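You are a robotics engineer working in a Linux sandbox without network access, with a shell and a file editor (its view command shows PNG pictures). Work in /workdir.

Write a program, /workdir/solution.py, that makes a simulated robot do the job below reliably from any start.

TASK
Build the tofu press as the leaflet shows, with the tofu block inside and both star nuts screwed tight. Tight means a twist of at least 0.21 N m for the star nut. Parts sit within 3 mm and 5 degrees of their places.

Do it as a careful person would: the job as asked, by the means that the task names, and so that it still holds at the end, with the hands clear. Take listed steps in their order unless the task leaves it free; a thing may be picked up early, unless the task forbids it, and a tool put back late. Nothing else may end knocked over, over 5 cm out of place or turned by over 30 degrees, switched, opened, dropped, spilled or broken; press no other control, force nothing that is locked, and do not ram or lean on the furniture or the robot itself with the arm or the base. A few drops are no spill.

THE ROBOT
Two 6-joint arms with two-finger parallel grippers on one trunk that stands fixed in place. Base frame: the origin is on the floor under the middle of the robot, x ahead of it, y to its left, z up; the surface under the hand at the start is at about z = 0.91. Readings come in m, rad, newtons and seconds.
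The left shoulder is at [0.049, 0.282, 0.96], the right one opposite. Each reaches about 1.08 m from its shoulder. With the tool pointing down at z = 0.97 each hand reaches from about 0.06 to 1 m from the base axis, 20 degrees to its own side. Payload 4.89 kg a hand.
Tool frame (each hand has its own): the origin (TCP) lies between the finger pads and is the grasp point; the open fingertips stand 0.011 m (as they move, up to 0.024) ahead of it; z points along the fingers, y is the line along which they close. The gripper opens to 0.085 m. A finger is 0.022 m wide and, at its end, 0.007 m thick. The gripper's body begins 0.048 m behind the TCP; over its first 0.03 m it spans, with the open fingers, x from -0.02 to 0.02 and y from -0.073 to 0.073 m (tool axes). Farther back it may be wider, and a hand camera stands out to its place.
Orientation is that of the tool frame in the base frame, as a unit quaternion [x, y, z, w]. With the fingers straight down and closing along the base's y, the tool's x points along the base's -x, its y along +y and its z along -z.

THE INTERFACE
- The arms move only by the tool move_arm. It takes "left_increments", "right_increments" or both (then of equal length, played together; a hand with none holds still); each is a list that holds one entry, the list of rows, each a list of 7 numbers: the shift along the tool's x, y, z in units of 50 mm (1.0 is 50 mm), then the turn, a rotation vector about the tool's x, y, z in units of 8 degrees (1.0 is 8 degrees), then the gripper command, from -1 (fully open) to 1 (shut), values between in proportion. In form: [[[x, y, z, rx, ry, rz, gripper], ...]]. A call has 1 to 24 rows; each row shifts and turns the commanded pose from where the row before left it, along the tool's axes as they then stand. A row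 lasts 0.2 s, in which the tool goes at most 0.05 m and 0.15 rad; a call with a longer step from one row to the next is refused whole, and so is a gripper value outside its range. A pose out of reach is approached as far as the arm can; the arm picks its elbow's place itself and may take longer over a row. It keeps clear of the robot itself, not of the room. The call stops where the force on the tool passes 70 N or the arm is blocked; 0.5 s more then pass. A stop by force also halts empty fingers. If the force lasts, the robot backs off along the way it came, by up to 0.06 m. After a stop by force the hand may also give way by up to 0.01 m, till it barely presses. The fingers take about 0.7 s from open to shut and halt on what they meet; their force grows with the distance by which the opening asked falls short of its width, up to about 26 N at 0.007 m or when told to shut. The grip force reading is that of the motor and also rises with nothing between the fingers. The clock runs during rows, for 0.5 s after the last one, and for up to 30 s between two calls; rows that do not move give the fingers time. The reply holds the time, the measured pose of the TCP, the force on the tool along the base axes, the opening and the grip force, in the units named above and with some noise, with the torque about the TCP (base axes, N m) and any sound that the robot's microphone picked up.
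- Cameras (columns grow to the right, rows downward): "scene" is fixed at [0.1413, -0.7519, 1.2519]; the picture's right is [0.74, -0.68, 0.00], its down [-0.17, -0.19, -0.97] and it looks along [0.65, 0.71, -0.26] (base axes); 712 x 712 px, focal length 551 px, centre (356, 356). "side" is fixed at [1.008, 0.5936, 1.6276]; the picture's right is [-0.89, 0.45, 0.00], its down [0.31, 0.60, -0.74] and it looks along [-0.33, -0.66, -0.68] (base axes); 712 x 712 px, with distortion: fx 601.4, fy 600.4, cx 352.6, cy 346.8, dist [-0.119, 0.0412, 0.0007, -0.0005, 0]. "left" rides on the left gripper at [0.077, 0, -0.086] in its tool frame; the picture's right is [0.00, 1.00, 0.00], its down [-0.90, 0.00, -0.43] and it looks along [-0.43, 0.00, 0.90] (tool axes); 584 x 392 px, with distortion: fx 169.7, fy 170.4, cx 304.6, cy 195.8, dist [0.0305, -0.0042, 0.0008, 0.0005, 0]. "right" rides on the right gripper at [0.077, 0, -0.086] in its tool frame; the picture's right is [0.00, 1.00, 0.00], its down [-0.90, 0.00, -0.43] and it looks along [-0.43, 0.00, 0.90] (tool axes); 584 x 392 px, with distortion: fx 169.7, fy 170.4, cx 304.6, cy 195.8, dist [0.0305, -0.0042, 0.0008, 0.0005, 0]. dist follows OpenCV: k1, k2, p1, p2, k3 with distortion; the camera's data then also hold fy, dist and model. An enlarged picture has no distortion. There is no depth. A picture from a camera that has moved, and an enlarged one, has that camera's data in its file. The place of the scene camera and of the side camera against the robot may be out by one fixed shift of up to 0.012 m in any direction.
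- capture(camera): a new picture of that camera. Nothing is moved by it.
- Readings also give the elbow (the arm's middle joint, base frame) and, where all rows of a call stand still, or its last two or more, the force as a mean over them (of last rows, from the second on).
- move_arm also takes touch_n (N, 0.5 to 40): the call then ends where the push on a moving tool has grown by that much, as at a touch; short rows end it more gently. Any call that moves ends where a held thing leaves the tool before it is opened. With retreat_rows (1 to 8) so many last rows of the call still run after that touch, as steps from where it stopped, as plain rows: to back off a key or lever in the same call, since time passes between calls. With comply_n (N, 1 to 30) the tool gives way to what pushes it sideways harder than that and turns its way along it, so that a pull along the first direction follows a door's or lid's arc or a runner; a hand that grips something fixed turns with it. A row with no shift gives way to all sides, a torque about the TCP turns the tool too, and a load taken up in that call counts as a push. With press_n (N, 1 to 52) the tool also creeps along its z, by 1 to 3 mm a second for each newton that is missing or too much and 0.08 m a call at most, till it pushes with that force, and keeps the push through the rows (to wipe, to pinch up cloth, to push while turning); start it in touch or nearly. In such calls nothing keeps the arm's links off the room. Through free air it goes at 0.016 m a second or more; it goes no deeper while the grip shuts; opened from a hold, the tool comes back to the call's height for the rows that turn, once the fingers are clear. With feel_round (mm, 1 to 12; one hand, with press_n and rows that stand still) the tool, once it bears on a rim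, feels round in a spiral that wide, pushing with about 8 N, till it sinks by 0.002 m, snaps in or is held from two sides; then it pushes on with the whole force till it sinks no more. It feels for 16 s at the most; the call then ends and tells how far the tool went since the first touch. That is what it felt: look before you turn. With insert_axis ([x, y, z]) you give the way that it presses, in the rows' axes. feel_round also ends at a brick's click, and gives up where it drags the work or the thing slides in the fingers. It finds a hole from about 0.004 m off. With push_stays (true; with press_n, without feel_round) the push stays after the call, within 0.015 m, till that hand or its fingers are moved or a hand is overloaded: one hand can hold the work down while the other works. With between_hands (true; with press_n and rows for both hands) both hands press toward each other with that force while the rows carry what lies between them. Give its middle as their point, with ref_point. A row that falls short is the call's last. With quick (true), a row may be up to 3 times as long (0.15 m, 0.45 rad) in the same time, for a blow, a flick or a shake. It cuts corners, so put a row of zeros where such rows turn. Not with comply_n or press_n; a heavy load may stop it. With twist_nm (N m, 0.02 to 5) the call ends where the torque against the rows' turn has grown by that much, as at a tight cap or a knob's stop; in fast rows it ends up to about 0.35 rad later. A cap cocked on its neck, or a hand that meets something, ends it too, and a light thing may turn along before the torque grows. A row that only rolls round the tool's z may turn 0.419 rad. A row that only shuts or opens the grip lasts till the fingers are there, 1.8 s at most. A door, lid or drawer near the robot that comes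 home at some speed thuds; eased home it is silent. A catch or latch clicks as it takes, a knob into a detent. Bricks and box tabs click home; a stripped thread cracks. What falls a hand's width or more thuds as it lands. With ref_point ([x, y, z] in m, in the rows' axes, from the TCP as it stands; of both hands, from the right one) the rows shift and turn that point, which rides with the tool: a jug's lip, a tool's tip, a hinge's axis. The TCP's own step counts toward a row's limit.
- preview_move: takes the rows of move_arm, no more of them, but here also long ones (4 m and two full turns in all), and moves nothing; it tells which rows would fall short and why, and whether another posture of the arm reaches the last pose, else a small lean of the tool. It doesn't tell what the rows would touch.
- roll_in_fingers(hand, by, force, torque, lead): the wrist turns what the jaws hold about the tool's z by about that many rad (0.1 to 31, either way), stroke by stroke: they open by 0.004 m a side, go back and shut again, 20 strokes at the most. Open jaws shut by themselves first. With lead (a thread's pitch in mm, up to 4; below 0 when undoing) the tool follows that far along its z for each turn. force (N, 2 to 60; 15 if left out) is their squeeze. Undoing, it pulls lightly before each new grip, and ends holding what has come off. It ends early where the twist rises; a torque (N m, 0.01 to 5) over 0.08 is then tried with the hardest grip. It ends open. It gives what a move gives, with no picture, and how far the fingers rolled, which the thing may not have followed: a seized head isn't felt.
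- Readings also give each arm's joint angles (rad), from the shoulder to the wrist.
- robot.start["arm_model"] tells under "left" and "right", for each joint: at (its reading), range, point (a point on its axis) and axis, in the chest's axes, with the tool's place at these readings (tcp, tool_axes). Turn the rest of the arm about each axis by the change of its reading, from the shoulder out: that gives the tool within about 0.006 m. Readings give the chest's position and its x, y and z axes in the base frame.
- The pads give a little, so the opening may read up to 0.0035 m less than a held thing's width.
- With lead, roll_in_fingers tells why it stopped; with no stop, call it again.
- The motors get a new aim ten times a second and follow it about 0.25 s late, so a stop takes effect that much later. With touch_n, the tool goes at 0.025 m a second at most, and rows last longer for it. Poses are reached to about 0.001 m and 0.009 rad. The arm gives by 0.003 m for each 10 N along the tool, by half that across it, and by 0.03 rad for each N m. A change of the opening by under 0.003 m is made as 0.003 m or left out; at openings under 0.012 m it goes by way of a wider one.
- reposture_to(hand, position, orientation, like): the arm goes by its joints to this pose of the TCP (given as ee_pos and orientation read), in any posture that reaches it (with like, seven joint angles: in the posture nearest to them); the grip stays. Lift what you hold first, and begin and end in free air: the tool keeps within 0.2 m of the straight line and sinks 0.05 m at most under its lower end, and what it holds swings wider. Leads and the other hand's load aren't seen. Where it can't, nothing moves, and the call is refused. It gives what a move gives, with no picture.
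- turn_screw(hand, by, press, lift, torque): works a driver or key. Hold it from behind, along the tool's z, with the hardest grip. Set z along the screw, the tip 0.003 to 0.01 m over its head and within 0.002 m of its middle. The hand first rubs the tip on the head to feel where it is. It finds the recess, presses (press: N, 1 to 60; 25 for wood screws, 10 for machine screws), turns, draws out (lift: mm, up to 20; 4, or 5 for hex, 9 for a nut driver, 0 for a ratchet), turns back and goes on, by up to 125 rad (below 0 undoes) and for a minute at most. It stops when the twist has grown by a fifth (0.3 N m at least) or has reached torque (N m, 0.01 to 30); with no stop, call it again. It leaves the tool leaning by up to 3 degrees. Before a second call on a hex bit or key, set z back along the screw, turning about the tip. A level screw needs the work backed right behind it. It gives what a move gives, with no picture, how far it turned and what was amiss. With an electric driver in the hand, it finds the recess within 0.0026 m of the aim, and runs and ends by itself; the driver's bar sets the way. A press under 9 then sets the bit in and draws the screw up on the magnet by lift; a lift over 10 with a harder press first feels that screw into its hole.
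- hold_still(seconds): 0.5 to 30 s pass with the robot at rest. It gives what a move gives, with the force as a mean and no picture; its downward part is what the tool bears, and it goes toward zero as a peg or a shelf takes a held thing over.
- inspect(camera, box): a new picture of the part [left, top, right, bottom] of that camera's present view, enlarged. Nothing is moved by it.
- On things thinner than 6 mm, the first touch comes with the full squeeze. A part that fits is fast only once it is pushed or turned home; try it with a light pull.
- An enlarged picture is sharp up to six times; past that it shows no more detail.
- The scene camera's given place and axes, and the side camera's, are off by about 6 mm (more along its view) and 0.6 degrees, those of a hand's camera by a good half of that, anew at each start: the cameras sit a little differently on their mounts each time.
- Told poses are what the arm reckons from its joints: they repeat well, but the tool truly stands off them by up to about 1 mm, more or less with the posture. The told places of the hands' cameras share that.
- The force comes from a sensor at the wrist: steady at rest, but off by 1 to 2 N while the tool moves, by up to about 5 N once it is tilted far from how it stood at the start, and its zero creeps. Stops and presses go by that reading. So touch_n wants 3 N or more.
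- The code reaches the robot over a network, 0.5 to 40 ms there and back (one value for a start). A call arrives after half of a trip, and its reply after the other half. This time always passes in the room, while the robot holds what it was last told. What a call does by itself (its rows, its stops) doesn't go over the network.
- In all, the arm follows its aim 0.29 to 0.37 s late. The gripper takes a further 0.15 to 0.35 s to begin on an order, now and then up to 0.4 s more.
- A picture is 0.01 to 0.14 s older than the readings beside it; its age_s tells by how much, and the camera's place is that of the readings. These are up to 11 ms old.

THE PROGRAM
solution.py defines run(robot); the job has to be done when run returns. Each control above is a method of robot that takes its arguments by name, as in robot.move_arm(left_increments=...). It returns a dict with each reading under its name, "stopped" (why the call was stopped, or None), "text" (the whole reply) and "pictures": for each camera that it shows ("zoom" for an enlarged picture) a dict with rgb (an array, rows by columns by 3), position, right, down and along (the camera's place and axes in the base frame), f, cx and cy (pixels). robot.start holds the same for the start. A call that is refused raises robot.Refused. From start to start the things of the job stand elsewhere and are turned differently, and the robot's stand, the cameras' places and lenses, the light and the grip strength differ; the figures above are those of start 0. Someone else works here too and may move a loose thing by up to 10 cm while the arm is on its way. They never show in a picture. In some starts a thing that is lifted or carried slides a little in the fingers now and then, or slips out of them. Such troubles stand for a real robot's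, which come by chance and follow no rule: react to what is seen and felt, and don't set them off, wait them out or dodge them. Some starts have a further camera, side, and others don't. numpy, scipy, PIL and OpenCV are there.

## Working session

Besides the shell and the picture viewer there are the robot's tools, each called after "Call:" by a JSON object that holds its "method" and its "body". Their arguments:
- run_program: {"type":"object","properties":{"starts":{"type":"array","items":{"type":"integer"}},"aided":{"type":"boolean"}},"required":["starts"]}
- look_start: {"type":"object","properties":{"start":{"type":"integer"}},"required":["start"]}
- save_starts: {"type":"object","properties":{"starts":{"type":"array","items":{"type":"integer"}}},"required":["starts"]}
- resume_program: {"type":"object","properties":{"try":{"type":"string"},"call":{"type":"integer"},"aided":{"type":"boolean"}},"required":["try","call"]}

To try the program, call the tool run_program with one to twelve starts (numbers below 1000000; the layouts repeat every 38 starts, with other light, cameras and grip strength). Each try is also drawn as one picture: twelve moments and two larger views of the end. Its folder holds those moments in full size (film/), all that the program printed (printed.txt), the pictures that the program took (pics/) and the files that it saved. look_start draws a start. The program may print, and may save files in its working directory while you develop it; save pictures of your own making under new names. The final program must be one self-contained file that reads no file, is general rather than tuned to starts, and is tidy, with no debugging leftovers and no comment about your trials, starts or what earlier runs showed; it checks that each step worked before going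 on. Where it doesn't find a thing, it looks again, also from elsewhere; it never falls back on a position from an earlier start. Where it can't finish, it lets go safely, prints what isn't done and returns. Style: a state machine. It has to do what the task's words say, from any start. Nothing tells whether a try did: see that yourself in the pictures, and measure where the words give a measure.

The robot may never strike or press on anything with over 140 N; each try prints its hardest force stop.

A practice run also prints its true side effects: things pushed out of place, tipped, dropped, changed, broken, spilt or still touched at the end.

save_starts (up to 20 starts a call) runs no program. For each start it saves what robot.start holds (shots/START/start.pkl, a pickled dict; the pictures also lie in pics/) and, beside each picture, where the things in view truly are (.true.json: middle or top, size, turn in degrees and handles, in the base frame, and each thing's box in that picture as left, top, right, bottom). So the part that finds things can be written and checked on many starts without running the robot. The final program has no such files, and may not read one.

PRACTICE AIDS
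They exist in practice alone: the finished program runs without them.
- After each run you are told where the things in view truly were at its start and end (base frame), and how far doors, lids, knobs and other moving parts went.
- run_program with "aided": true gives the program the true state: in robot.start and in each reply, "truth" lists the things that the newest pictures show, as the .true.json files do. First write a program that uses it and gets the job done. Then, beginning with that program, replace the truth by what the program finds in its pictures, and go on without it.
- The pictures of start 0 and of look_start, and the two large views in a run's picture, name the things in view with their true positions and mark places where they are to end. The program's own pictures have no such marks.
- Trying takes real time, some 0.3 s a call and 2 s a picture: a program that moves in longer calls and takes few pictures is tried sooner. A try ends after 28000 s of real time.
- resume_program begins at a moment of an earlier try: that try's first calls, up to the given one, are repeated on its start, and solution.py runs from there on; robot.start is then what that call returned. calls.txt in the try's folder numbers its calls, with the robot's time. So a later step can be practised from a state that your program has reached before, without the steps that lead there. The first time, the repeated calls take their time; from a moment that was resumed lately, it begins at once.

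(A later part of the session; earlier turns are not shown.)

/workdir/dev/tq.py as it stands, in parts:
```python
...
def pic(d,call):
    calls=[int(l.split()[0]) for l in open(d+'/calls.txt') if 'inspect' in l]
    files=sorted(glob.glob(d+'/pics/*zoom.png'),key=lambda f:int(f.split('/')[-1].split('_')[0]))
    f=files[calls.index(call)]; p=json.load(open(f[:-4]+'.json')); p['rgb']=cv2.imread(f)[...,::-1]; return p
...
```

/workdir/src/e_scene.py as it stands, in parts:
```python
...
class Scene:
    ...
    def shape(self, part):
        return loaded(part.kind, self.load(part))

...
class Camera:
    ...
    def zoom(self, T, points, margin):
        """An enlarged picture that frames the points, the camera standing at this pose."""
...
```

Call:
{"method": "run_program", "body": {"starts": [166,167,168,169,170,171,172,173,174,175,176,177]}}

```text
start 166: the program ran to its end; ended at 814 s after 302 calls; force stops 0; side effects: none; picture: runs/072_start166/film.png
truly, at the start (base frame, m): press base middle [0.772, -0.039, 0.967], turned -127.0 degrees; long mould board middle [0.952, 0.182, 0.943], turned -116.0 degrees; short mould board middle [0.872, 0.221, 0.94], turned -116.0 degrees; long mould board middle [0.991, 0.163, 0.943], turned -116.0 degrees; short mould board middle [0.912, 0.201, 0.94], turned -116.0 degrees; drain grid middle [0.579, -0.266, 0.914], turned 1.0 degrees; tofu block middle [0.569, -0.095, 0.931], turned -135.0 degrees; pressing lid middle [0.662, -0.171, 0.926], turned -30.0 degrees; press bar middle [0.701, 0.083, 0.917], turned 47.0 degrees; star nut middle [0.466, -0.167, 0.921], turned -106.0 degrees; star nut middle [0.459, -0.245, 0.921], turned -23.0 degrees; tofu dish middle [0.569, -0.095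, 0.915], turned -135.0 degrees
truly, at the end (base frame, m): press base middle [0.757, -0.026, 0.967], turned -131.0 degrees; long mould board middle [0.783, -0.048, 0.952], turned -131.0 degrees; short mould board middle [0.724, -0.064, 0.955], turned 139.0 degrees; long mould board middle [0.732, -0.003, 0.952], turned -131.0 degrees; short mould board middle [0.79, 0.012, 0.955], turned 138.0 degrees; drain grid middle [0.758, -0.026, 0.934], turned 49.0 degrees; tofu block middle [0.757, -0.027, 0.955], turned -131.0 degrees; pressing lid middle [0.758, -0.026, 0.988], turned 49.0 degrees; press bar middle [0.757, -0.026, 1.011], turned 49.0 degrees; star nut middle [0.701, -0.091, 1.029], turned -54.0 degrees; star nut middle [0.814, 0.039, 1.029], turned 70.0 degrees
truly, parts that move: kitchen scale tare button slides from 0 (shut) to 2 (open) mm: -0 at the start, -0 to -0 on the way, -0 at the end
The press is built.

start 167: the program ran to its end; ended at 755 s after 296 calls; force stops 0; side effects: none; picture: runs/072_start167/film.png
truly, at the start (base frame, m): press base middle [0.777, -0.095, 0.967], turned -138.0 degrees; long mould board middle [0.917, 0.086, 0.943], turned -148.0 degrees; short mould board middle [0.871, 0.161, 0.94], turned -148.0 degrees; long mould board middle [0.94, 0.049, 0.943], turned -148.0 degrees; short mould board middle [0.894, 0.124, 0.94], turned -148.0 degrees; drain grid middle [0.553, -0.349, 0.914], turned -138.0 degrees; tofu block middle [0.563, -0.163, 0.931], turned -129.0 degrees; pressing lid middle [0.686, -0.252, 0.926], turned 107.0 degrees; press bar middle [0.693, -0.029, 0.917], turned -142.0 degrees; star nut middle [0.447, -0.232, 0.921], turned 75.0 degrees; star nut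 middle [0.52, -0.282, 0.921], turned -53.0 degrees; tofu dish middle [0.563, -0.163, 0.915], turned -129.0 degrees; trivet middle [0.743, -0.431, 0.919], turned -135.0 degrees; measuring jug middle [0.905, -0.269, 0.982], turned -105.0 degrees
truly, at the end (base frame, m): press base middle [0.748, -0.115, 0.967], turned -139.0 degrees; long mould board middle [0.726, -0.089, 0.952], turned -139.0 degrees; short mould board middle [0.71, -0.148, 0.955], turned 131.0 degrees; long mould board middle [0.77, -0.141, 0.952], turned -139.0 degrees; short mould board middle [0.786, -0.082, 0.955], turned 131.0 degrees; drain grid middle [0.748, -0.115, 0.934], turned -139.0 degrees; tofu block middle [0.751, -0.114, 0.955], turned -139.0 degrees; pressing lid middle [0.749, -0.114, 0.988], turned 41.0 degrees; press bar middle [0.747, -0.116, 1.011], turned -139.0 degrees; star nut middle [0.682, -0.171, 1.029], turned 119.0 degrees; star nut middle [0.813, -0.059, 1.029], turned -3.0 degrees
truly, parts that move: kitchen scale tare button slides from 0 (shut) to 2 (open) mm: -0 at the start, -0 to -0 on the way, -0 at the end
The press is built.

start 168: the program ran to its end; ended at 727 s after 277 calls; force stops 0; side effects: none; picture: runs/072_start168/film.png
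truly, at the start (base frame, m): press base middle [0.668, -0.013, 0.967], turned -134.0 degrees; long mould board middle [0.82, 0.195, 0.943], turned -145.0 degrees; short mould board middle [0.769, 0.266, 0.94], turned -145.0 degrees; long mould board middle [0.845, 0.159, 0.943], turned -145.0 degrees; short mould board middle [0.794, 0.23, 0.94], turned -145.0 degrees; drain grid middle [0.471, -0.246, 0.914], turned 60.0 degrees; tofu block middle [0.468, -0.106, 0.931], turned -139.0 degrees; pressing lid middle [0.554, -0.176, 0.926], turned 129.0 degrees; press bar middle [0.572, 0.109, 0.917], turned -135.0 degrees; star nut middle [0.351, -0.105, 0.921], turned -114.0 degrees; star nut middle [0.368, -0.194, 0.921], turned 169.0 degrees; tofu dish middle [0.468, -0.106, 0.915], turned -139.0 degrees; trivet middle [0.636, -0.325, 0.919], turned -135.0 degrees; board rack middle [0.807, 0.213, 0.916], turned -145.0 degrees; measuring jug middle [0.799, -0.163, 0.982], turned -105.0 degrees
truly, at the end (base frame, m): press base middle [0.667, -0.011, 0.967], turned -134.0 degrees; long mould board middle [0.643, 0.013, 0.952], turned -134.0 degrees; short mould board middle [0.632, -0.047, 0.955], turned 136.0 degrees; long mould board middle [0.692, -0.034, 0.952], turned -134.0 degrees; short mould board middle [0.702, 0.026, 0.955], turned 136.0 degrees; drain grid middle [0.666, -0.01, 0.934], turned 46.0 degrees; tofu block middle [0.666, -0.011, 0.955], turned -134.0 degrees; pressing lid middle [0.667, -0.011, 0.988], turned -134.0 degrees; press bar middle [0.667, -0.011, 1.011], turned -134.0 degrees; star nut middle [0.608, -0.074, 1.029], turned -57.0 degrees; star nut middle [0.727, 0.051, 1.029], turned -117.0 degrees
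truly, parts that move: kitchen scale tare button slides from 0 (shut) to 2 (open) mm: -0 at the start, -0 to -0 on the way, -0 at the end
The press is built.

start 169: the program ran to its end; ended at 748 s after 282 calls; force stops 0; side effects: none; picture: runs/072_start169/film.png
truly, at the start (base frame, m): press base middle [0.725, -0.089, 0.967], turned -128.0 degrees; long mould board middle [0.892, 0.071, 0.943], turned -134.0 degrees; short mould board middle [0.828, 0.132, 0.94], turned -134.0 degrees; long mould board middle [0.923, 0.041, 0.943], turned -134.0 degrees; short mould board middle [0.86, 0.102, 0.94], turned -134.0 degrees; drain grid middle [0.5, -0.357, 0.914], turned 5.0 degrees; tofu block middle [0.47, -0.168, 0.931], turned -134.0 degrees; pressing lid middle [0.621, -0.218, 0.926], turned -32.0 degrees; press bar middle [0.616, -0.02, 0.917], turned -126.0 degrees; star nut middle [0.564, -0.284, 0.921], turned -16.0 degrees; star nut middle [0.387, -0.256, 0.921], turned -141.0 degrees; tofu dish middle [0.47, -0.168, 0.915], turned -134.0 degrees; trivet middle [0.672, -0.431, 0.919], turned -135.0 degrees; measuring jug middle [0.834, -0.269, 0.982], turned -105.0 degrees
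truly, at the end (base frame, m): press base middle [0.724, -0.089, 0.967], turned -128.0 degrees; long mould board middle [0.697, -0.068, 0.952], turned -128.0 degrees; short mould board middle [0.693, -0.128, 0.955], turned 142.0 degrees; long mould board middle [0.751, -0.109, 0.952], turned -128.0 degrees; short mould board middle [0.755, -0.049, 0.955], turned 142.0 degrees; drain grid middle [0.724, -0.089, 0.934], turned 52.0 degrees; tofu block middle [0.724, -0.089, 0.955], turned -128.0 degrees; pressing lid middle [0.725, -0.088, 0.988], turned 52.0 degrees; press bar middle [0.724, -0.089, 1.011], turned -128.0 degrees; star nut middle [0.777, -0.021, 1.029], turned 69.0 degrees; star nut middle [0.671, -0.156, 1.029], turned -113.0 degrees
truly, parts that move: kitchen scale tare button slides from 0 (shut) to 2 (open) mm: -0 at the start, -0 to -0 on the way, -0 at the end
fetch: the star nut is not where it was
The press is built.

start 170: the program ran to its end; ended at 788 s after 287 calls; force stops 0; side effects: none; picture: runs/072_start170/film.png
truly, at the start (base frame, m): press base middle [0.767, 0.056, 0.967], turned -132.0 degrees; long mould board middle [0.938, 0.243, 0.943], turned -109.0 degrees; short mould board middle [0.855, 0.271, 0.94], turned -109.0 degrees; long mould board middle [0.98, 0.229, 0.943], turned -109.0 degrees; short mould board middle [0.896, 0.257, 0.94], turned -109.0 degrees; drain grid middle [0.59, -0.243, 0.914], turned -144.0 degrees; tofu block middle [0.586, -0.051, 0.931], turned -143.0 degrees; pressing lid middle [0.668, -0.116, 0.926], turned -139.0 degrees; press bar middle [0.692, 0.117, 0.917], turned -136.0 degrees; star nut middle [0.492, -0.113, 0.921], turned -156.0 degrees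; star nut middle [0.403, -0.105, 0.921], turned 81.0 degrees; tofu dish middle [0.586, -0.051, 0.915], turned -143.0 degrees; trivet middle [0.742, -0.29, 0.919], turned -135.0 degrees; measuring jug middle [0.905, -0.127, 0.982], turned -105.0 degrees
truly, at the end (base frame, m): press base middle [0.767, 0.056, 0.967], turned -131.0 degrees; long mould board middle [0.742, 0.078, 0.952], turned -131.0 degrees; short mould board middle [0.734, 0.018, 0.955], turned 139.0 degrees; long mould board middle [0.793, 0.033, 0.952], turned -131.0 degrees; short mould board middle [0.8, 0.094, 0.955], turned 139.0 degrees; drain grid middle [0.767, 0.057, 0.934], turned -131.0 degrees; tofu block middle [0.765, 0.058, 0.955], turned -131.0 degrees; pressing lid middle [0.767, 0.056, 0.988], turned -132.0 degrees; press bar middle [0.767, 0.055, 1.011], turned -131.0 degrees; star nut middle [0.824, 0.12, 1.029], turned -51.0 degrees; star nut middle [0.711, -0.009, 1.029], turned 129.0 degrees
truly, parts that move: kitchen scale tare button slides from 0 (shut) to 2 (open) mm: -0 at the start, -0 to -0 on the way, -0 at the end
check: the tofu does not sit in its place
The press is built.

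start 171: the program ran to its end; ended at 881 s after 304 calls; force stops 0; side effects: none; picture: runs/072_start171/film.png
truly, at the start (base frame, m): press base middle [0.745, 0.145, 0.967], turned -146.0 degrees; long mould board middle [0.902, 0.316, 0.943], turned -144.0 degrees; short mould board middle [0.851, 0.387, 0.94], turned -144.0 degrees; long mould board middle [0.928, 0.28, 0.943], turned -144.0 degrees; short mould board middle [0.877, 0.352, 0.94], turned -144.0 degrees; drain grid middle [0.525, -0.151, 0.914], turned -41.0 degrees; tofu block middle [0.538, 0.086, 0.931], turned -135.0 degrees; pressing lid middle [0.588, -0.028, 0.926], turned 127.0 degrees; press bar middle [0.662, 0.251, 0.917], turned -138.0 degrees; star nut middle [0.456, 0.033, 0.921], turned 8.0 degrees; star nut middle [0.477, -0.084, 0.921], turned 128.0 degrees; tofu dish middle [0.538, 0.086, 0.915], turned -135.0 degrees; trivet middle [0.707, -0.184, 0.919], turned -135.0 degrees; measuring jug middle [0.87, -0.021, 0.982], turned -105.0 degrees
truly, at the end (base frame, m): press base middle [0.744, 0.146, 0.967], turned -146.0 degrees; long mould board middle [0.724, 0.174, 0.952], turned -146.0 degrees; short mould board middle [0.701, 0.118, 0.955], turned 124.0 degrees; long mould board middle [0.762, 0.117, 0.952], turned -146.0 degrees; short mould board middle [0.785, 0.174, 0.955], turned 124.0 degrees; drain grid middle [0.744, 0.146, 0.934], turned 34.0 degrees; tofu block middle [0.744, 0.145, 0.955], turned -146.0 degrees; pressing lid middle [0.743, 0.146, 0.988], turned -146.0 degrees; press bar middle [0.743, 0.146, 1.011], turned -146.0 degrees; star nut middle [0.672, 0.098, 1.029], turned 51.0 degrees; star nut middle [0.815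, 0.194, 1.029], turned -129.0 degrees
truly, parts that move: kitchen scale tare button slides from 0 (shut) to 2 (open) mm: -0 at the start, -0 to -0 on the way, -0 at the end
The press is built.

start 172: the program ran to its end; ended at 778 s after 306 calls; force stops 0; side effects: none; picture: runs/072_start172/film.png
truly, at the start (base frame, m): press base middle [0.759, -0.047, 0.967], turned -132.0 degrees; long mould board middle [0.932, 0.125, 0.943], turned -146.0 degrees; short mould board middle [0.883, 0.198, 0.94], turned -146.0 degrees; long mould board middle [0.957, 0.089, 0.943], turned -146.0 degrees; short mould board middle [0.907, 0.162, 0.94], turned -146.0 degrees; drain grid middle [0.546, -0.307, 0.914], turned -154.0 degrees; tofu block middle [0.542, -0.111, 0.931], turned -134.0 degrees; pressing lid middle [0.643, -0.209, 0.926], turned -15.0 degrees; press bar middle [0.683, 0.058, 0.917], turned -145.0 degrees; star nut middle [0.482, -0.234, 0.921], turned -127.0 degrees; star nut middle [0.394, -0.248, 0.921], turned 159.0 degrees; tofu dish middle [0.542, -0.111, 0.915], turned -134.0 degrees; trivet middle [0.707, -0.396, 0.919], turned -135.0 degrees; measuring jug middle [0.87, -0.233, 0.982], turned -105.0 degrees
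truly, at the end (base frame, m): press base middle [0.727, -0.054, 0.967], turned -133.0 degrees; long mould board middle [0.703, -0.03, 0.952], turned -133.0 degrees; short mould board middle [0.693, -0.09, 0.955], turned 137.0 degrees; long mould board middle [0.752, -0.077, 0.952], turned -133.0 degrees; short mould board middle [0.762, -0.016, 0.955], turned 137.0 degrees; drain grid middle [0.727, -0.053, 0.934], turned -133.0 degrees; tofu block middle [0.727, -0.052, 0.955], turned -133.0 degrees; pressing lid middle [0.728, -0.053, 0.988], turned 48.0 degrees; press bar middle [0.727, -0.053, 1.011], turned -133.0 degrees; star nut middle [0.786, 0.009, 1.029], turned -54.0 degrees; star nut middle [0.668, -0.117, 1.029], turned -114.0 degrees
truly, parts that move: kitchen scale tare button slides from 0 (shut) to 2 (open) mm: -0 at the start, -0 to -0 on the way, -0 at the end
The press is built.

start 173: the program ran to its end; ended at 708 s after 275 calls; force stops 0; side effects: none; picture: runs/072_start173/film.png
truly, at the start (base frame, m): press base middle [0.808, 0.113, 0.967], turned -133.0 degrees; long mould board middle [0.925, 0.285, 0.943], turned -135.0 degrees; short mould board middle [0.863, 0.347, 0.94], turned -135.0 degrees; long mould board middle [0.955, 0.253, 0.943], turned -135.0 degrees; short mould board middle [0.894, 0.316, 0.94], turned -135.0 degrees; drain grid middle [0.565, -0.118, 0.914], turned 154.0 degrees; tofu block middle [0.57, 0.057, 0.931], turned -134.0 degrees; pressing lid middle [0.663, -0.081, 0.926], turned 140.0 degrees; press bar middle [0.709, 0.203, 0.917], turned -145.0 degrees; star nut middle [0.696, 0.002, 0.921], turned 155.0 degrees; star nut middle [0.521, -0.036, 0.921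], turned 145.0 degrees; tofu dish middle [0.57, 0.057, 0.915], turned -134.0 degrees; trivet middle [0.742, -0.219, 0.919], turned -135.0 degrees
truly, at the end (base frame, m): press base middle [0.809, 0.113, 0.967], turned -134.0 degrees; long mould board middle [0.784, 0.137, 0.952], turned -134.0 degrees; short mould board middle [0.773, 0.077, 0.955], turned 136.0 degrees; long mould board middle [0.833, 0.09, 0.952], turned -134.0 degrees; short mould board middle [0.844, 0.149, 0.955], turned 136.0 degrees; drain grid middle [0.808, 0.114, 0.934], turned -134.0 degrees; tofu block middle [0.809, 0.112, 0.955], turned -134.0 degrees; pressing lid middle [0.809, 0.114, 0.988], turned -135.0 degrees; press bar middle [0.808, 0.113, 1.011], turned -134.0 degrees; star nut middle [0.869, 0.175, 1.029], turned -118.0 degrees; star nut middle [0.749, 0.051, 1.029], turned 178.0 degrees
truly, parts that move: kitchen scale tare button slides from 0 (shut) to 2 (open) mm: -0 at the start, -0 to -0 on the way, -0 at the end
The press is built.

start 174: the program ran to its end; ended at 683 s after 262 calls; force stops 0; side effects: none; picture: runs/072_start174/film.png
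truly, at the start (base frame, m): press base middle [0.641, 0.021, 0.967], turned -139.0 degrees; long mould board middle [0.787, 0.193, 0.943], turned -127.0 degrees; short mould board middle [0.717, 0.245, 0.94], turned -127.0 degrees; long mould board middle [0.823, 0.167, 0.943], turned -127.0 degrees; short mould board middle [0.752, 0.219, 0.94], turned -127.0 degrees; drain grid middle [0.43, -0.235, 0.914], turned -78.0 degrees; tofu block middle [0.408, -0.024, 0.931], turned -135.0 degrees; pressing lid middle [0.467, -0.119, 0.926], turned 151.0 degrees; press bar middle [0.537, 0.137, 0.917], turned -135.0 degrees; star nut middle [0.331, -0.102, 0.921], turned -58.0 degrees; star nut middle [0.374, -0.144, 0.921], turned 39.0 degrees; tofu dish middle [0.408, -0.024, 0.915], turned -135.0 degrees; trivet middle [0.601, -0.29, 0.919], turned -135.0 degrees
truly, at the end (base frame, m): press base middle [0.639, 0.02, 0.967], turned -139.0 degrees; long mould board middle [0.616, 0.046, 0.952], turned -139.0 degrees; short mould board middle [0.6, -0.013, 0.955], turned 131.0 degrees; long mould board middle [0.661, -0.005, 0.952], turned -139.0 degrees; short mould board middle [0.676, 0.053, 0.955], turned 131.0 degrees; drain grid middle [0.638, 0.02, 0.934], turned -140.0 degrees; tofu block middle [0.638, 0.02, 0.955], turned -138.0 degrees; pressing lid middle [0.639, 0.02, 0.988], turned -139.0 degrees; press bar middle [0.639, 0.02, 1.011], turned -139.0 degrees; star nut middle [0.574, -0.036, 1.029], turned -3.0 degrees; star nut middle [0.704, 0.077, 1.029], turned 120.0 degrees
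truly, parts that move: kitchen scale tare button slides from 0 (shut) to 2 (open) mm: -0 at the start, -0 to -0 on the way, -0 at the end
The press is built.

start 175: the program ran to its end; ended at 852 s after 293 calls; force stops 0; side effects: none; picture: runs/072_start175/film.png
truly, at the start (base frame, m): press base middle [0.668, 0.086, 0.967], turned -141.0 degrees; long mould board middle [0.8, 0.255, 0.943], turned -140.0 degrees; short mould board middle [0.744, 0.323, 0.94], turned -140.0 degrees; long mould board middle [0.828, 0.221, 0.943], turned -140.0 degrees; short mould board middle [0.772, 0.289, 0.94], turned -140.0 degrees; drain grid middle [0.452, -0.184, 0.914], turned -49.0 degrees; tofu block middle [0.452, 0.015, 0.931], turned -137.0 degrees; pressing lid middle [0.552, -0.055, 0.926], turned -118.0 degrees; press bar middle [0.578, 0.162, 0.917], turned -131.0 degrees; star nut middle [0.395, -0.066, 0.921], turned 58.0 degrees; star nut middle [0.467, -0.094, 0.921], turned -38.0 degrees; tofu dish middle [0.452, 0.015, 0.915], turned -137.0 degrees; trivet middle [0.636, -0.255, 0.919], turned -135.0 degrees; measuring jug middle [0.799, -0.092, 0.982], turned -105.0 degrees; board rack middle [0.786, 0.272, 0.916], turned -140.0 degrees
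truly, at the end (base frame, m): press base middle [0.668, 0.087, 0.967], turned -141.0 degrees; long mould board middle [0.646, 0.113, 0.952], turned -141.0 degrees; short mould board middle [0.628, 0.055, 0.955], turned 129.0 degrees; long mould board middle [0.689, 0.06, 0.952], turned -141.0 degrees; short mould board middle [0.706, 0.118, 0.955], turned 129.0 degrees; drain grid middle [0.668, 0.086, 0.934], turned 40.0 degrees; tofu block middle [0.667, 0.087, 0.955], turned -141.0 degrees; pressing lid middle [0.668, 0.087, 0.988], turned -141.0 degrees; press bar middle [0.667, 0.087, 1.011], turned -141.0 degrees; star nut middle [0.601, 0.032, 1.029], turned 118.0 degrees; star nut middle [0.734, 0.141, 1.029], turned 57.0 degrees
truly, parts that move: kitchen scale tare button slides from 0 (shut) to 2 (open) mm: -0 at the start, -0 to -0 on the way, -0 at the end; dial turns from 0 (shut) to 355 (open) degrees: 0 at the start, 0 to 0 on the way, 0 at the end
fetch: the short board is not where it was
fetch: the lid is not where it was
The press is built.

start 176: the program ran to its end; ended at 835 s after 315 calls; force stops 0; side effects: none; picture: runs/072_start176/film.png
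truly, at the start (base frame, m): press base middle [0.738, 0.036, 0.967], turned -135.0 degrees; long mould board middle [0.912, 0.156, 0.943], turned -132.0 degrees; short mould board middle [0.846, 0.214, 0.94], turned -132.0 degrees; long mould board middle [0.944, 0.127, 0.943], turned -132.0 degrees; short mould board middle [0.879, 0.185, 0.94], turned -132.0 degrees; drain grid middle [0.521, -0.265, 0.914], turned 53.0 degrees; tofu block middle [0.524, -0.072, 0.931], turned -143.0 degrees; pressing lid middle [0.655, -0.148, 0.926], turned -151.0 degrees; press bar middle [0.658, 0.112, 0.917], turned -140.0 degrees; star nut middle [0.553, -0.179, 0.921], turned -3.0 degrees; star nut middle [0.441, -0.154, 0.921], turned 179.0 degrees; tofu dish middle [0.524, -0.072, 0.915], turned -143.0 degrees; trivet middle [0.707, -0.325, 0.919], turned -135.0 degrees; measuring jug middle [0.87, -0.163, 0.982], turned -105.0 degrees
truly, at the end (base frame, m): press base middle [0.739, 0.037, 0.967], turned -135.0 degrees; long mould board middle [0.715, 0.061, 0.952], turned -135.0 degrees; short mould board middle [0.703, 0.002, 0.955], turned 135.0 degrees; long mould board middle [0.763, 0.013, 0.952], turned -135.0 degrees; short mould board middle [0.774, 0.073, 0.955], turned 135.0 degrees; drain grid middle [0.739, 0.037, 0.934], turned 46.0 degrees; tofu block middle [0.738, 0.038, 0.955], turned -135.0 degrees; pressing lid middle [0.739, 0.037, 0.988], turned -135.0 degrees; press bar middle [0.739, 0.037, 1.011], turned -135.0 degrees; star nut middle [0.799, 0.098, 1.029], turned 62.0 degrees; star nut middle [0.678, -0.024, 1.029], turned -115.0 degrees
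truly, parts that move: kitchen scale tare button slides from 0 (shut) to 2 (open) mm: -0 at the start, -0 to -0 on the way, -0 at the end; dial turns from 0 (shut) to 355 (open) degrees: 0 at the start, 0 to 0 on the way, 0 at the end
fetch: the tofu gave way in the fingers
fetch: the star nut is not where it was
The press is built.

start 177: the program ran to its end; ended at 1153 s after 381 calls; force stops 0; side effects: none; picture: runs/072_start177/film.png
truly, at the start (base frame, m): press base middle [0.647, 0.053, 0.967], turned -141.0 degrees; long mould board middle [0.786, 0.23, 0.943], turned -130.0 degrees; short mould board middle [0.718, 0.287, 0.94], turned -130.0 degrees; long mould board middle [0.819, 0.202, 0.943], turned -130.0 degrees; short mould board middle [0.752, 0.259, 0.94], turned -130.0 degrees; drain grid middle [0.403, -0.172, 0.914], turned -126.0 degrees; tofu block middle [0.43, -0.006, 0.931], turned -141.0 degrees; pressing lid middle [0.504, -0.116, 0.926], turned -56.0 degrees; press bar middle [0.544, 0.133, 0.917], turned -134.0 degrees; star nut middle [0.372, -0.096, 0.921], turned -119.0 degrees; star nut middle [0.458, -0.258, 0.921], turned 146.0 degrees; trivet middle [0.601, -0.29, 0.919], turned -135.0 degrees; measuring jug middle [0.764, -0.127, 0.982], turned -105.0 degrees; tofu dish middle [0.43, -0.006, 0.915], turned -141.0 degrees; press leaflet middle [0.878, -0.397, 1.043], turned -135.0 degrees
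truly, at the end (base frame, m): press base middle [0.645, 0.052, 0.967], turned -141.0 degrees; long mould board middle [0.623, 0.078, 0.952], turned -141.0 degrees; short mould board middle [0.606, 0.02, 0.955], turned -51.0 degrees; long mould board middle [0.666, 0.026, 0.952], turned -141.0 degrees; short mould board middle [0.684, 0.084, 0.955], turned 129.0 degrees; drain grid middle [0.645, 0.052, 0.934], turned -142.0 degrees; tofu block middle [0.645, 0.052, 0.955], turned -141.0 degrees; pressing lid middle [0.644, 0.052, 0.988], turned 39.0 degrees; press bar middle [0.645, 0.052, 1.011], turned -141.0 degrees; star nut middle [0.579, -0.003, 1.029], turned -63.0 degrees; star nut middle [0.712, 0.106, 1.029], turned -122.0 degrees
truly, parts that move: kitchen scale tare button slides from 0 (shut) to 2 (open) mm: -0 at the start, -0 to -0 on the way, -0 at the end; dial turns from 0 (shut) to 355 (open) degrees: 0 at the start, 0 to 0 on the way, 0 at the end
fetch: stopped in row 4 (right hand): the held thing left the tool; the commanded pose is now the measured one
carry: stopped in row 17 (left hand): the held thing left the tool; the commanded pose is now the measured one
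rescue: the fingers met something on the way to the short board
rescue: the fingers met something on the way to the short board
carry: stopped in row 7 (left hand): the held thing left the tool; the commanded pose is now the measured one
The press is built.
```

```bash
cd /workdir && grep -n "def on_plan" -A62 src/g_job.py; grep -n "def pull" -A62 src/f_plan.py
```

```text
307:    def on_plan(self):
308-        """Choose the next part, a fallen one first, and the way to get it to its seat."""
309-        if self.step == len(LEAFLET):
310-            return State.FINISH
311-        parts = [part for part in self.scene.parts if part.kind is self.kind and part not in self.built]
312-        for self.part in sorted(parts, key=lambda part: (not part.views, -norm(part.pose[:2, 3]))):
313-            seats = self.on_stud() or self.free_seats()[:1 if self.kind is NUT else 2]
314-            self.plan, self.pull, self.rescue = self.planner.plan(self.part, seats, self.arms), None, None
315-            if not self.plan or self.plan.cost > 12:
316-                self.pull = self.planner.pull(self.part, seats, self.arms)
317-                if self.part.views or not (self.plan or self.pull or self.part.at_home):
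318-                    self.rescue = self.planner.rescue(self.part, seats, self.arms)
319-            options = [(self.plan, State.FETCH), (self.pull, State.PULL), (self.rescue, State.RESCUE)]
320-            options = sorted((option.cost, state.value) for option, state in options if option)
321-            if not self.part.carrier and (not options or self.balks > 1) and (len(parts) == 1 or self.tries < 5):
322-                self.drag = self.planner.drag(self.part, self.arms)
323-                if self.drag:
324-                    return State.DRAG
325-            if options:
326-                return State(options[0][1])
327-        raise Trouble(f"no way to take the {self.kind.name}")
328-
329-    def on_pull(self):
330-        """Slide the rack or the base. A filled press goes briskly and borne down: judder would shift the tofu."""
331-        pull, hold, shares = self.pull, self.pull.hold, np.linspace(0, 1, 17)
332-        self.use(hold.arm)
333-        self.approach(pull.handle, hold)
334-        self.seize(pull.handle, hold)
335-        if pull.handle.kind is BAR:
336-            self.arm.move(shift(z=-3 * MM) @ self.arm.aim, speed=CREEP)
337-            shares = np.linspace(0, 1 + 2 * MM / norm(pull.step), 6)
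338-        start = self.arm.aim
339-        self.arm.play([slid(pull, share) @ start for share in shares[1:]], touch_n=16)
340-        pull.thing.put(on_counter(self.arm.pose @ inv(start) @ pull.thing.pose), None)
341-        self.let_go(hold.width + RELEASE_BY, 50 * MM)
342-        self.locate(self.camera.look(pull.thing.points, 15), pull.thing, 8 * MM)
343-        return State.PLAN
344-
345-    def on_fetch(self):
346-        self.take(self.plan)
347-        if self.on_stud():
348-            return State.SCREW
349-        self.lift_off()
350-        return State.CARRY
351-
352-    def on_carry(self):
353-        """Bring the part over its seat. Till a short board locks the long ones, a mishap may have tipped them."""
354-        self.use(self.plan.arm)
355-        goal = self.arm.within_reach(self.tool_for(HEADROOM - COUNTER))
356-        self.arm.travel(goal, goal[2, 3], CARRY)
357-        views = self.watch(10 * MM)
358-        self.reckon(views)
359-        for board in self.built if self.tries and self.step <= LEAFLET.index(SHORT) else []:
360-            if not self.seated(board, views, 0.52):
361-                print(f"carry: a {board.kind.name} has to be set in again")
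362-                self.built.remove(board)
363-                board.put(board.pose, None)
364-                self.plan = None
365-                return State.SET_DOWN
366-        return State.ENGAGE if self.kind is NUT else State.INSERT
367-
368-    def on_insert(self):
369-        """Lower the part by touch. If it tips because one end has caught, try again toward the other end."""
159:    def pull(self, part, seats, arms):
160-        """The least slide of the rack or the base that gives a plan for the part, or None."""
161-        pulls = []
162-        for thing in [self.scene.first(BASE)] + ([part.carrier] if part.carrier else []):
163-            toward = self.shoulders.mean(0) - thing.pose[:3, 3]
164-            angles = (0, -12, 12, -24, 24) if thing.kind is RACK else (0,)
165-            for swing, length, angle in itertools.product(range(-60, 61, 20), (15, 25, 35, 44), angles):
166-                step = turn(z=swing * DEG)[:3, :3] @ unit(toward * [1, 1, 0]) * length * MM
167-                pulls.append(Pull((length + abs(angle)) / 6, thing, None, None, step, angle * DEG))
168-        best = Pull(math.inf, *[None] * 5)
169-        for pull in cheapest(pulls):
170-            if pull.cost >= best.cost:
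171-                break
172-            if not self.can_slide(pull):
173-                continue
174-            plan = self.plan(part, seats, arms, pull.thing, slid(pull))
175-            if plan and pull.cost + plan.cost < best.cost:
176-                handle, hold = self.handle(pull, arms)
177-                if handle:
178-                    best = pull._replace(cost=pull.cost + plan.cost, handle=handle, hold=hold)
179-        return best if best.thing else None
180-
181-    def can_slide(self, pull):
182-        """Whether a slide stays near the thing's first place, off the other parts and within the kit."""
183-        thing = pull.thing
184-        total = slid(pull) @ thing.pose
185-        if norm((total - thing.home)[:2, 3]) > 45 * MM or abs(heading(inv(thing.home) @ total)) > 25 * DEG:
186-            return False
187-        outline = [(thing.pose, thing.kind.size / 2)]
188-        points = self.scene.points(thing) * [1, 1, 0] + COUNTER * UP
189-        least = min(clearance(points, outline), 3 * MM)
190-        return (least > -4 * MM
191-                and all(clearance(apply(inv(slid(pull, share)), points), outline) >= least for share in (0.3, 0.6, 1))
192-                and outside(self.fore, apply(slid(pull), lattice(outline))) < 8 * MM)
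193-
194-    def handle(self, pull, arms):
195-        """The part by which a thing is best slid, and the hold on it."""
196-        thing = pull.thing
197-        handles = self.scene.riders(thing, BAR) or [thing] if thing.kind is BASE else self.scene.riders(thing)
198-        best = (math.inf, None, None)
199-        for handle in handles:
200-            points = np.vstack([part.points for part in self.scene.parts if part is not handle])
201-            for hold in holds(handle.kind, arms):
202-                T = handle.pose @ hold.tool
203-                cost = (hold.cost + norm((T - thing.pose)[:2, 3]) / (20 * MM)
204-                        + self.reach_cost(hold.arm, T, 40 * MM) + self.reach_cost(hold.arm, slid(pull) @ T, 40 * MM))
205-                if cost < best[0] and abs(hold.arm.kinematics.roll(T)) + abs(pull.angle) < 2.85:
206-                    cost += self.room_cost(hold.arm, T, hold.opening, points)
207-                    best = (cost, handle, hold) if cost < best[0] else best
208-        return best[1:]
209-
210-    def setting(self, part, hold):
211-        """The cost of setting a held part down upright at its home, and the tool's pose for it."""
212-        points = self.scene.points(part)
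213-        options = [(math.inf, None)]
214-        if clearance(points, part.kind.shape.boxes_at(shift(z=2 * MM) @ part.home)) > -MM:
215-            for T in (part.home @ spin @ hold.tool for spin in part.kind.turns):
216-                if lean(T) < STEEPEST:
217-                    cost = lean(T) / (12 * DEG) + self.reach_cost(hold.arm, T, 30 * MM)
218-                    options.append((cost + self.room_cost(hold.arm, T, hold.width + RELEASE_BY, points), T))
219-        return min(options, key=lambda option: option[0])
220-
221-    def pickings(self, part, arms):
```

View /workdir/runs/072_start167/film.png

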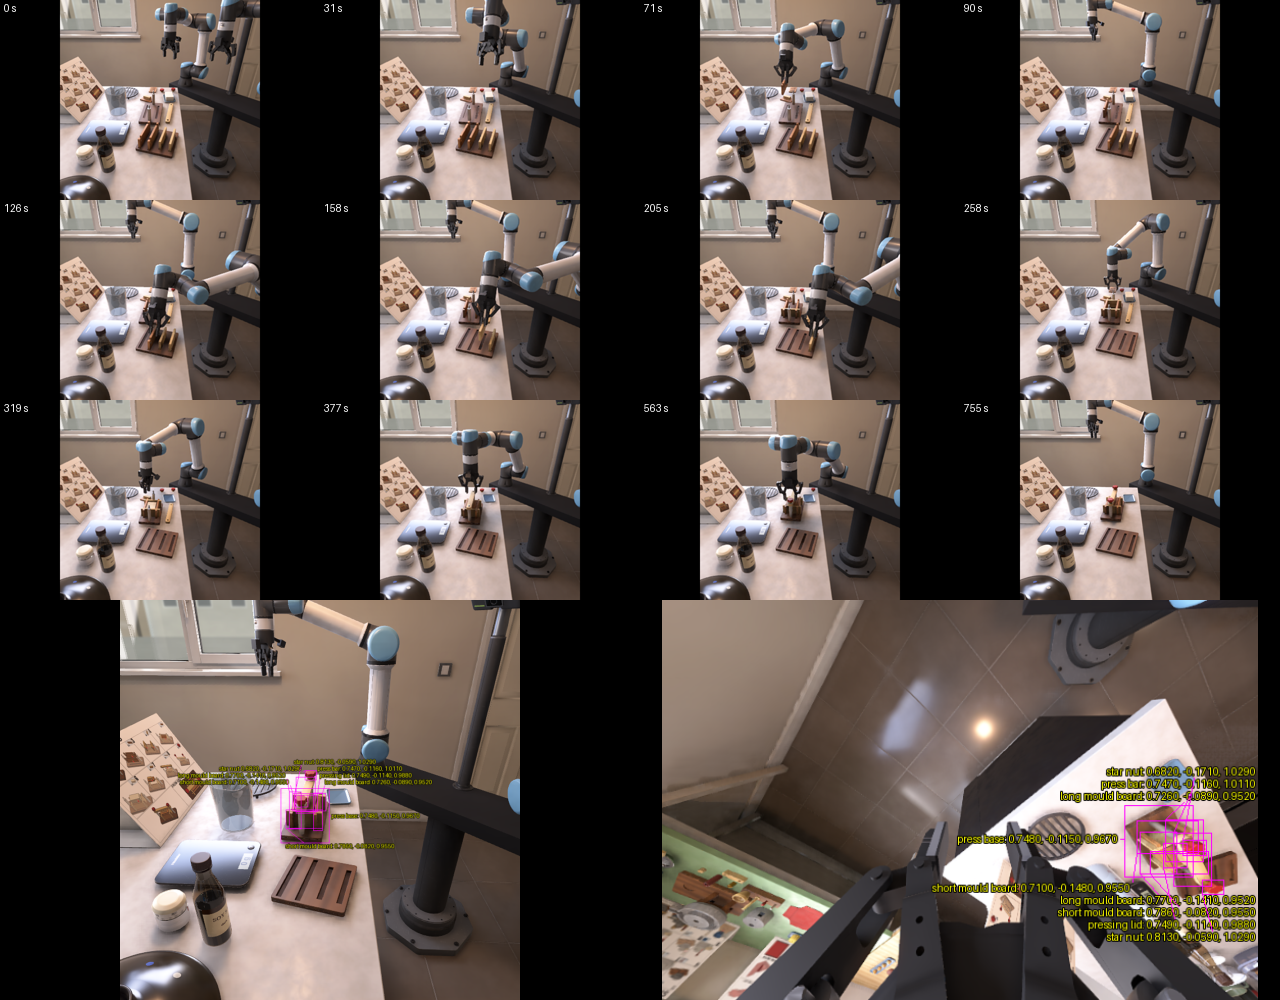

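```bash
cd /workdir && sed -n 146,170p src/b_parts.py; grep -n "def sits" -A10 src/b_parts.py; grep -n "def on_insert" -A22 src/g_job.py; grep -n "def on_find" -A34 src/g_job.py; awk '$1>=150 && $1<=185 {printf "%s:%s:%s ", $1,$2,substr($4,1,4)}' runs/072_start170/calls.txt; echo; ls runs/072_start170/pics | grep png | tr '\n' ' '
```

```text
BASE = Kind("base", base_shape(), ["brown"], 0.47, grip=Grip(18, 72, (-POST_X,), (0, 15, 30)))
RACK = Kind("rack", rack_shape(), ["brown"], 0.47, 2 * math.pi)
DISH = Kind("dish", dish_shape(), [], 1)
SCALE = Kind("scale", scale_shape(), ["dark"], 0.57, 2 * math.pi)
LONG = Kind("long board", board_shape(136, 56, NOTCH_X, True), ["orange"], 0.55,
            grip=Grip(10, 32, (0, -12, 12, -24), (20, 10, 30, 0, 38, -12)), faces=notch_faces(136, NOTCH_X, 48),
            seats=[(0, y, GROOVE_FLOOR, 0) for y in (-GROOVE_Y, GROOVE_Y)], entry=DECK, play=0.4)
SHORT = Kind("short board", board_shape(104, 50, GROOVE_Y, False), ["yellow"], 0.55,
             grip=Grip(10, 36, (-2.5, 0), (30, 25, 35)), faces=notch_faces(104, GROOVE_Y, 8),
             seats=[(x, 0, DECK, 90) for x in (-NOTCH_X, NOTCH_X)], entry=WALL_TOP, play=0.4)
GRID = Kind("drain grid", grid_shape(), ["orange"], 0.68, grip=Grip(55, 3.5, (0, -8, 8, -16), (0, 8, -8)),
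            seats=[(0, 0, DECK, 0)], entry=WALL_TOP, play=0.4, reversible=True)
TOFU = Kind("tofu", tofu_shape(52), ["white"], 0.6, grip=Grip(52, 15, (0, -8), (0, 10, -10, 20)),
            seats=[(0, 0, 29, 0)], entry=WALL_TOP, play=1.0, push=3, reversible=True)
LID = Kind("lid", lid_shape(), ["orange", "yellow"], 0.58, grip=Grip(22, 15, (0, -8), (0, 10, -10, 20)),
           faces=[Faces(shift(z=5 * MM), 55)], seats=[(0, 0, 62, 0)], entry=WALL_TOP, play=0.6, push=4)
BAR = Kind("bar", bar_shape(), ["yellow"], 0.54, grip=Grip(26, 3.5, (0, -10), (0, 10, -10)),
           seats=[(0, 0, SHOULDER, 0)], entry=STUD_TOP, play=0.5, reversible=True)
NUT = Kind("star nut", nut_shape(), ["red"], 0.6, math.pi / 3, grip=Grip(29.7, 9), faces=nut_faces(),
           seats=[(x, 0, 108, 0) for x in (-POST_X, POST_X)], entry=STUD_TOP, play=0.5)
ON_COUNTER = [BASE, RACK, GRID, TOFU, LID, BAR, NUT]
LEAFLET = [LONG, LONG, SHORT, SHORT, GRID, TOFU, LID, BAR, NUT, NUT]
142:    def sits(self, T, place):
143-        """Whether the part at this pose has come to rest at a place."""
144-        x, y, z = np.abs(self.shifts(T, place)).max(0)
145-        return z < 2.5 * MM and max(x, y) < 3 * MM + 3 * self.play
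146-
147-
148-BASE = Kind("base", base_shape(), ["brown"], 0.47, grip=Grip(18, 72, (-POST_X,), (0, 15, 30)))
149-RACK = Kind("rack", rack_shape(), ["brown"], 0.47, 2 * math.pi)
150-DISH = Kind("dish", dish_shape(), [], 1)
151-SCALE = Kind("scale", scale_shape(), ["dark"], 0.57, 2 * math.pi)
152-LONG = Kind("long board", board_shape(136, 56, NOTCH_X, True), ["orange"], 0.55,
368:    def on_insert(self):
369-        """Lower the part by touch. If it tips because one end has caught, try again toward the other end."""
370-        arm, kind, part = self.arm, self.kind, self.part
371-        lowest, along = lowest_carry(kind), 0.0
372-        for probe in PROBES:
373-            self.line_up(np.multiply(probe, 0.9 * MM) + [along, 0])
374-            arm.feel(shift(z=lowest - self.heights().mean()) @ arm.aim, CREEP, kind.push)
375-            self.reckon(self.watch(2 * MM))
376-            rear, front = self.heights()
377-            if max(rear, front) < lowest + 3 * MM:
378-                part.put(self.base.pose @ self.plan.seat, self.base)
379-                self.let_go(self.plan.width + RELEASE_BY, 30 * MM)
380-                return State.CHECK
381-            if abs(rear - front) > 2 * MM:
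382-                along += math.copysign(1.2 * MM, rear - front)
383-            arm.lift(kind.entry + 2 * HOVER - min(rear, front), SLOW)
384-        raise Trouble(f"the {kind.name} does not go in")
385-
386-    def on_engage(self):
387-        self.line_up()
388-        self.arm.play([self.arm.aim] * 8, press_n=6)
389-        if abs(self.heights().mean() - STUD_TOP * MM) > 2.5 * MM:
390-            raise Trouble("the nut does not sit on its stud")
454:    def on_find(self):
455-        """Look for the sought thing round its last place, then at its home, then all over the counter."""
456-        thing, sightings = self.sought, []
457-        kinds = [kind for kind in ON_COUNTER if kind is not thing.kind or not kind.seats]
458-        last = thing.pose[:2, 3]
459-        for spot in [last, thing.home[:2, 3]] + sorted(LOOKOUTS, key=lambda spot: norm(spot - last)):
460-            views = []
461-            for view in filter(None, (self.overlook(spot, aside, 0.36) for aside in ASIDES)):
462-                views.append(view)
463-                if thing in self.scene.scan(view, kinds + self.scene.missing([SCALE])):
464-                    self.sought = None
465-                    return self.resume()
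466-            if thing.kind.seats and len(views) > 1:
467-                known = [(other.kind.shape, other.pose) for other in self.scene.others(thing)]
468-                hints = [thing.home] + [self.base.pose @ seat for seat in self.free_seats() if thing is self.part]
469-                T, worth = Search(views, thing.kind, known).best(spot, hints)
470-                if worth > LIKELY and outside(self.planner.kit, [T[:3, 3]]) < STRAY:
471-                    sightings.append((worth, T, views))
472-                    if worth > SURE:
473-                        return self.found(thing, *sightings[-1])
474-        self.tries += 3
475-        if not sightings:
476-            raise Trouble(f"the {thing.kind.name} was not found", thing)
477-        return self.found(thing, *max(sightings, key=lambda sighting: sighting[0]))
478-
479-    def found(self, part, worth, T, views):
480-        """Note how a part was found: in a seat, at its home, upright on the counter or anyhow."""
481-        for seat in self.free_seats() if part is self.part and part.kind is not NUT and worth > SURE else []:
482-            place = self.base.pose @ seat
483-            seated = fit(views, part.kind.shape, place, self.scene.boxes(part), MM, SEATED)
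484-            if part.kind.sits(T, place) or part.kind.apart(T, place) < 6 * MM and seated.support > worth - 0.03:
485-                part.put(place, self.base)
486-                return self.tick_off()
487-        if part.kind.sits(T, part.home):
488-            part.put(part.home, part.origin[0])
150:289.5:move 151:289.6:insp 152:289.6:insp 153:294.4:move 154:294.4:insp 155:295.6:move 156:297.9:move 157:299.1:move 158:300.4:move 159:302.1:move 160:302.1:insp 161:303.1:move 162:307.4:move 163:307.4:insp 164:307.5:insp 165:309.9:move 166:311.6:move 167:311.6:insp 168:311.6:insp 169:313.4:move 170:316.7:move 171:316.8:insp 172:316.8:insp 173:318.8:move 174:320.4:move 175:320.5:insp 176:320.5:insp 177:322.4:move 178:324.5:move 179:330.0:move 180:330.0:insp 181:340.1:move 182:340.1:insp 183:351.1:move 184:351.1:insp 185:379.2:move 
000_left.png 000_right.png 000_scene.png 000_side.png 004_zoom.png 006_zoom.png 009_zoom.png 013_zoom.png 016_zoom.png 019_zoom.png 023_zoom.png 026_zoom.png 030_zoom.png 034_zoom.png 043_zoom.png 046_zoom.png 055_zoom.png 056_zoom.png 059_zoom.png 060_zoom.png 063_zoom.png 064_zoom.png 067_zoom.png 068_zoom.png 071_zoom.png 079_zoom.png 080_zoom.png 084_zoom.png 085_zoom.png 087_zoom.png 088_zoom.png 091_zoom.png 092_zoom.png 095_zoom.png 104_zoom.png 105_zoom.png 108_zoom.png 110_zoom.png 120_zoom.png 121_zoom.png 124_zoom.png 125_zoom.png 130_zoom.png 140_zoom.png 141_zoom.png 144_zoom.png 145_zoom.png 149_zoom.png 150_zoom.png 153_zoom.png 154_zoom.png 159_zoom.png 166_zoom.png 167_zoom.png 171_zoom.png 172_zoom.png 175_zoom.png 176_zoom.png 179_zoom.png 180_zoom.png 182_zoom.png 189_zoom.png 192_zoom.png 193_zoom.png 197_zoom.png 198_zoom.png 201_zoom.png 202_zoom.png 205_zoom.png 206_zoom.png 211_zoom.png 213_zoom.png 216_zoom.png 219_zoom.png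 226_zoom.png 227_zoom.png 230_zoom.png 231_zoom.png 234_zoom.png 235_zoom.png 238_zoom.png 239_zoom.png 242_zoom.png 250_zoom.png 251_zoom.png 254_zoom.png 255_zoom.png 259_zoom.png 260_zoom.png 263_zoom.png 264_zoom.png 267_zoom.png 275_zoom.png 276_zoom.png 279_zoom.png 280_zoom.png 296_zoom.png 297_zoom.png 299_zoom.png 306_zoom.png 307_zoom.png 311_zoom.png 312_zoom.png 326_zoom.png 327_zoom.png 
```

```bash
cd /workdir && grep -n "^GROOVE_Y\|NOTCH_X *[,=]" src/b_parts.py | head -3; python - <<'E'
import glob,cv2,numpy as np
def sheet(d,calls,out):
    ins=[int(l.split()[0]) for l in open(d+'/calls.txt') if 'inspect' in l]
    files=sorted(glob.glob(d+'/pics/*zoom.png'),key=lambda f:int(f.split('/')[-1].split('_')[0]))
    ims=[]
    for c in calls:
        im=cv2.imread(files[ins.index(c)]); s=400/max(im.shape[:2]); im=cv2.resize(im,None,fx=s,fy=s,interpolation=cv2.INTER_AREA)
        t=np.zeros((400,400,3),np.uint8); t[:im.shape[0],:im.shape[1]]=im; cv2.putText(t,str(c),(5,20),0,.7,(0,255,255),2); ims.append(t)
    cv2.imwrite(out,np.vstack([np.hstack(ims[i:i+4]) for i in range(0,len(ims),4)]))
sheet('runs/072_start170',[160,163,167,168,171,175,176,180],'viz/t170.png')
E
```

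```text
11:NOTCH_X, NOTCH_DEPTH, SLOT = 50.4, 25, 10.8
152:LONG = Kind("long board", board_shape(136, 56, NOTCH_X, True), ["orange"], 0.55,
153:            grip=Grip(10, 32, (0, -12, 12, -24), (20, 10, 30, 0, 38, -12)), faces=notch_faces(136, NOTCH_X, 48),
```

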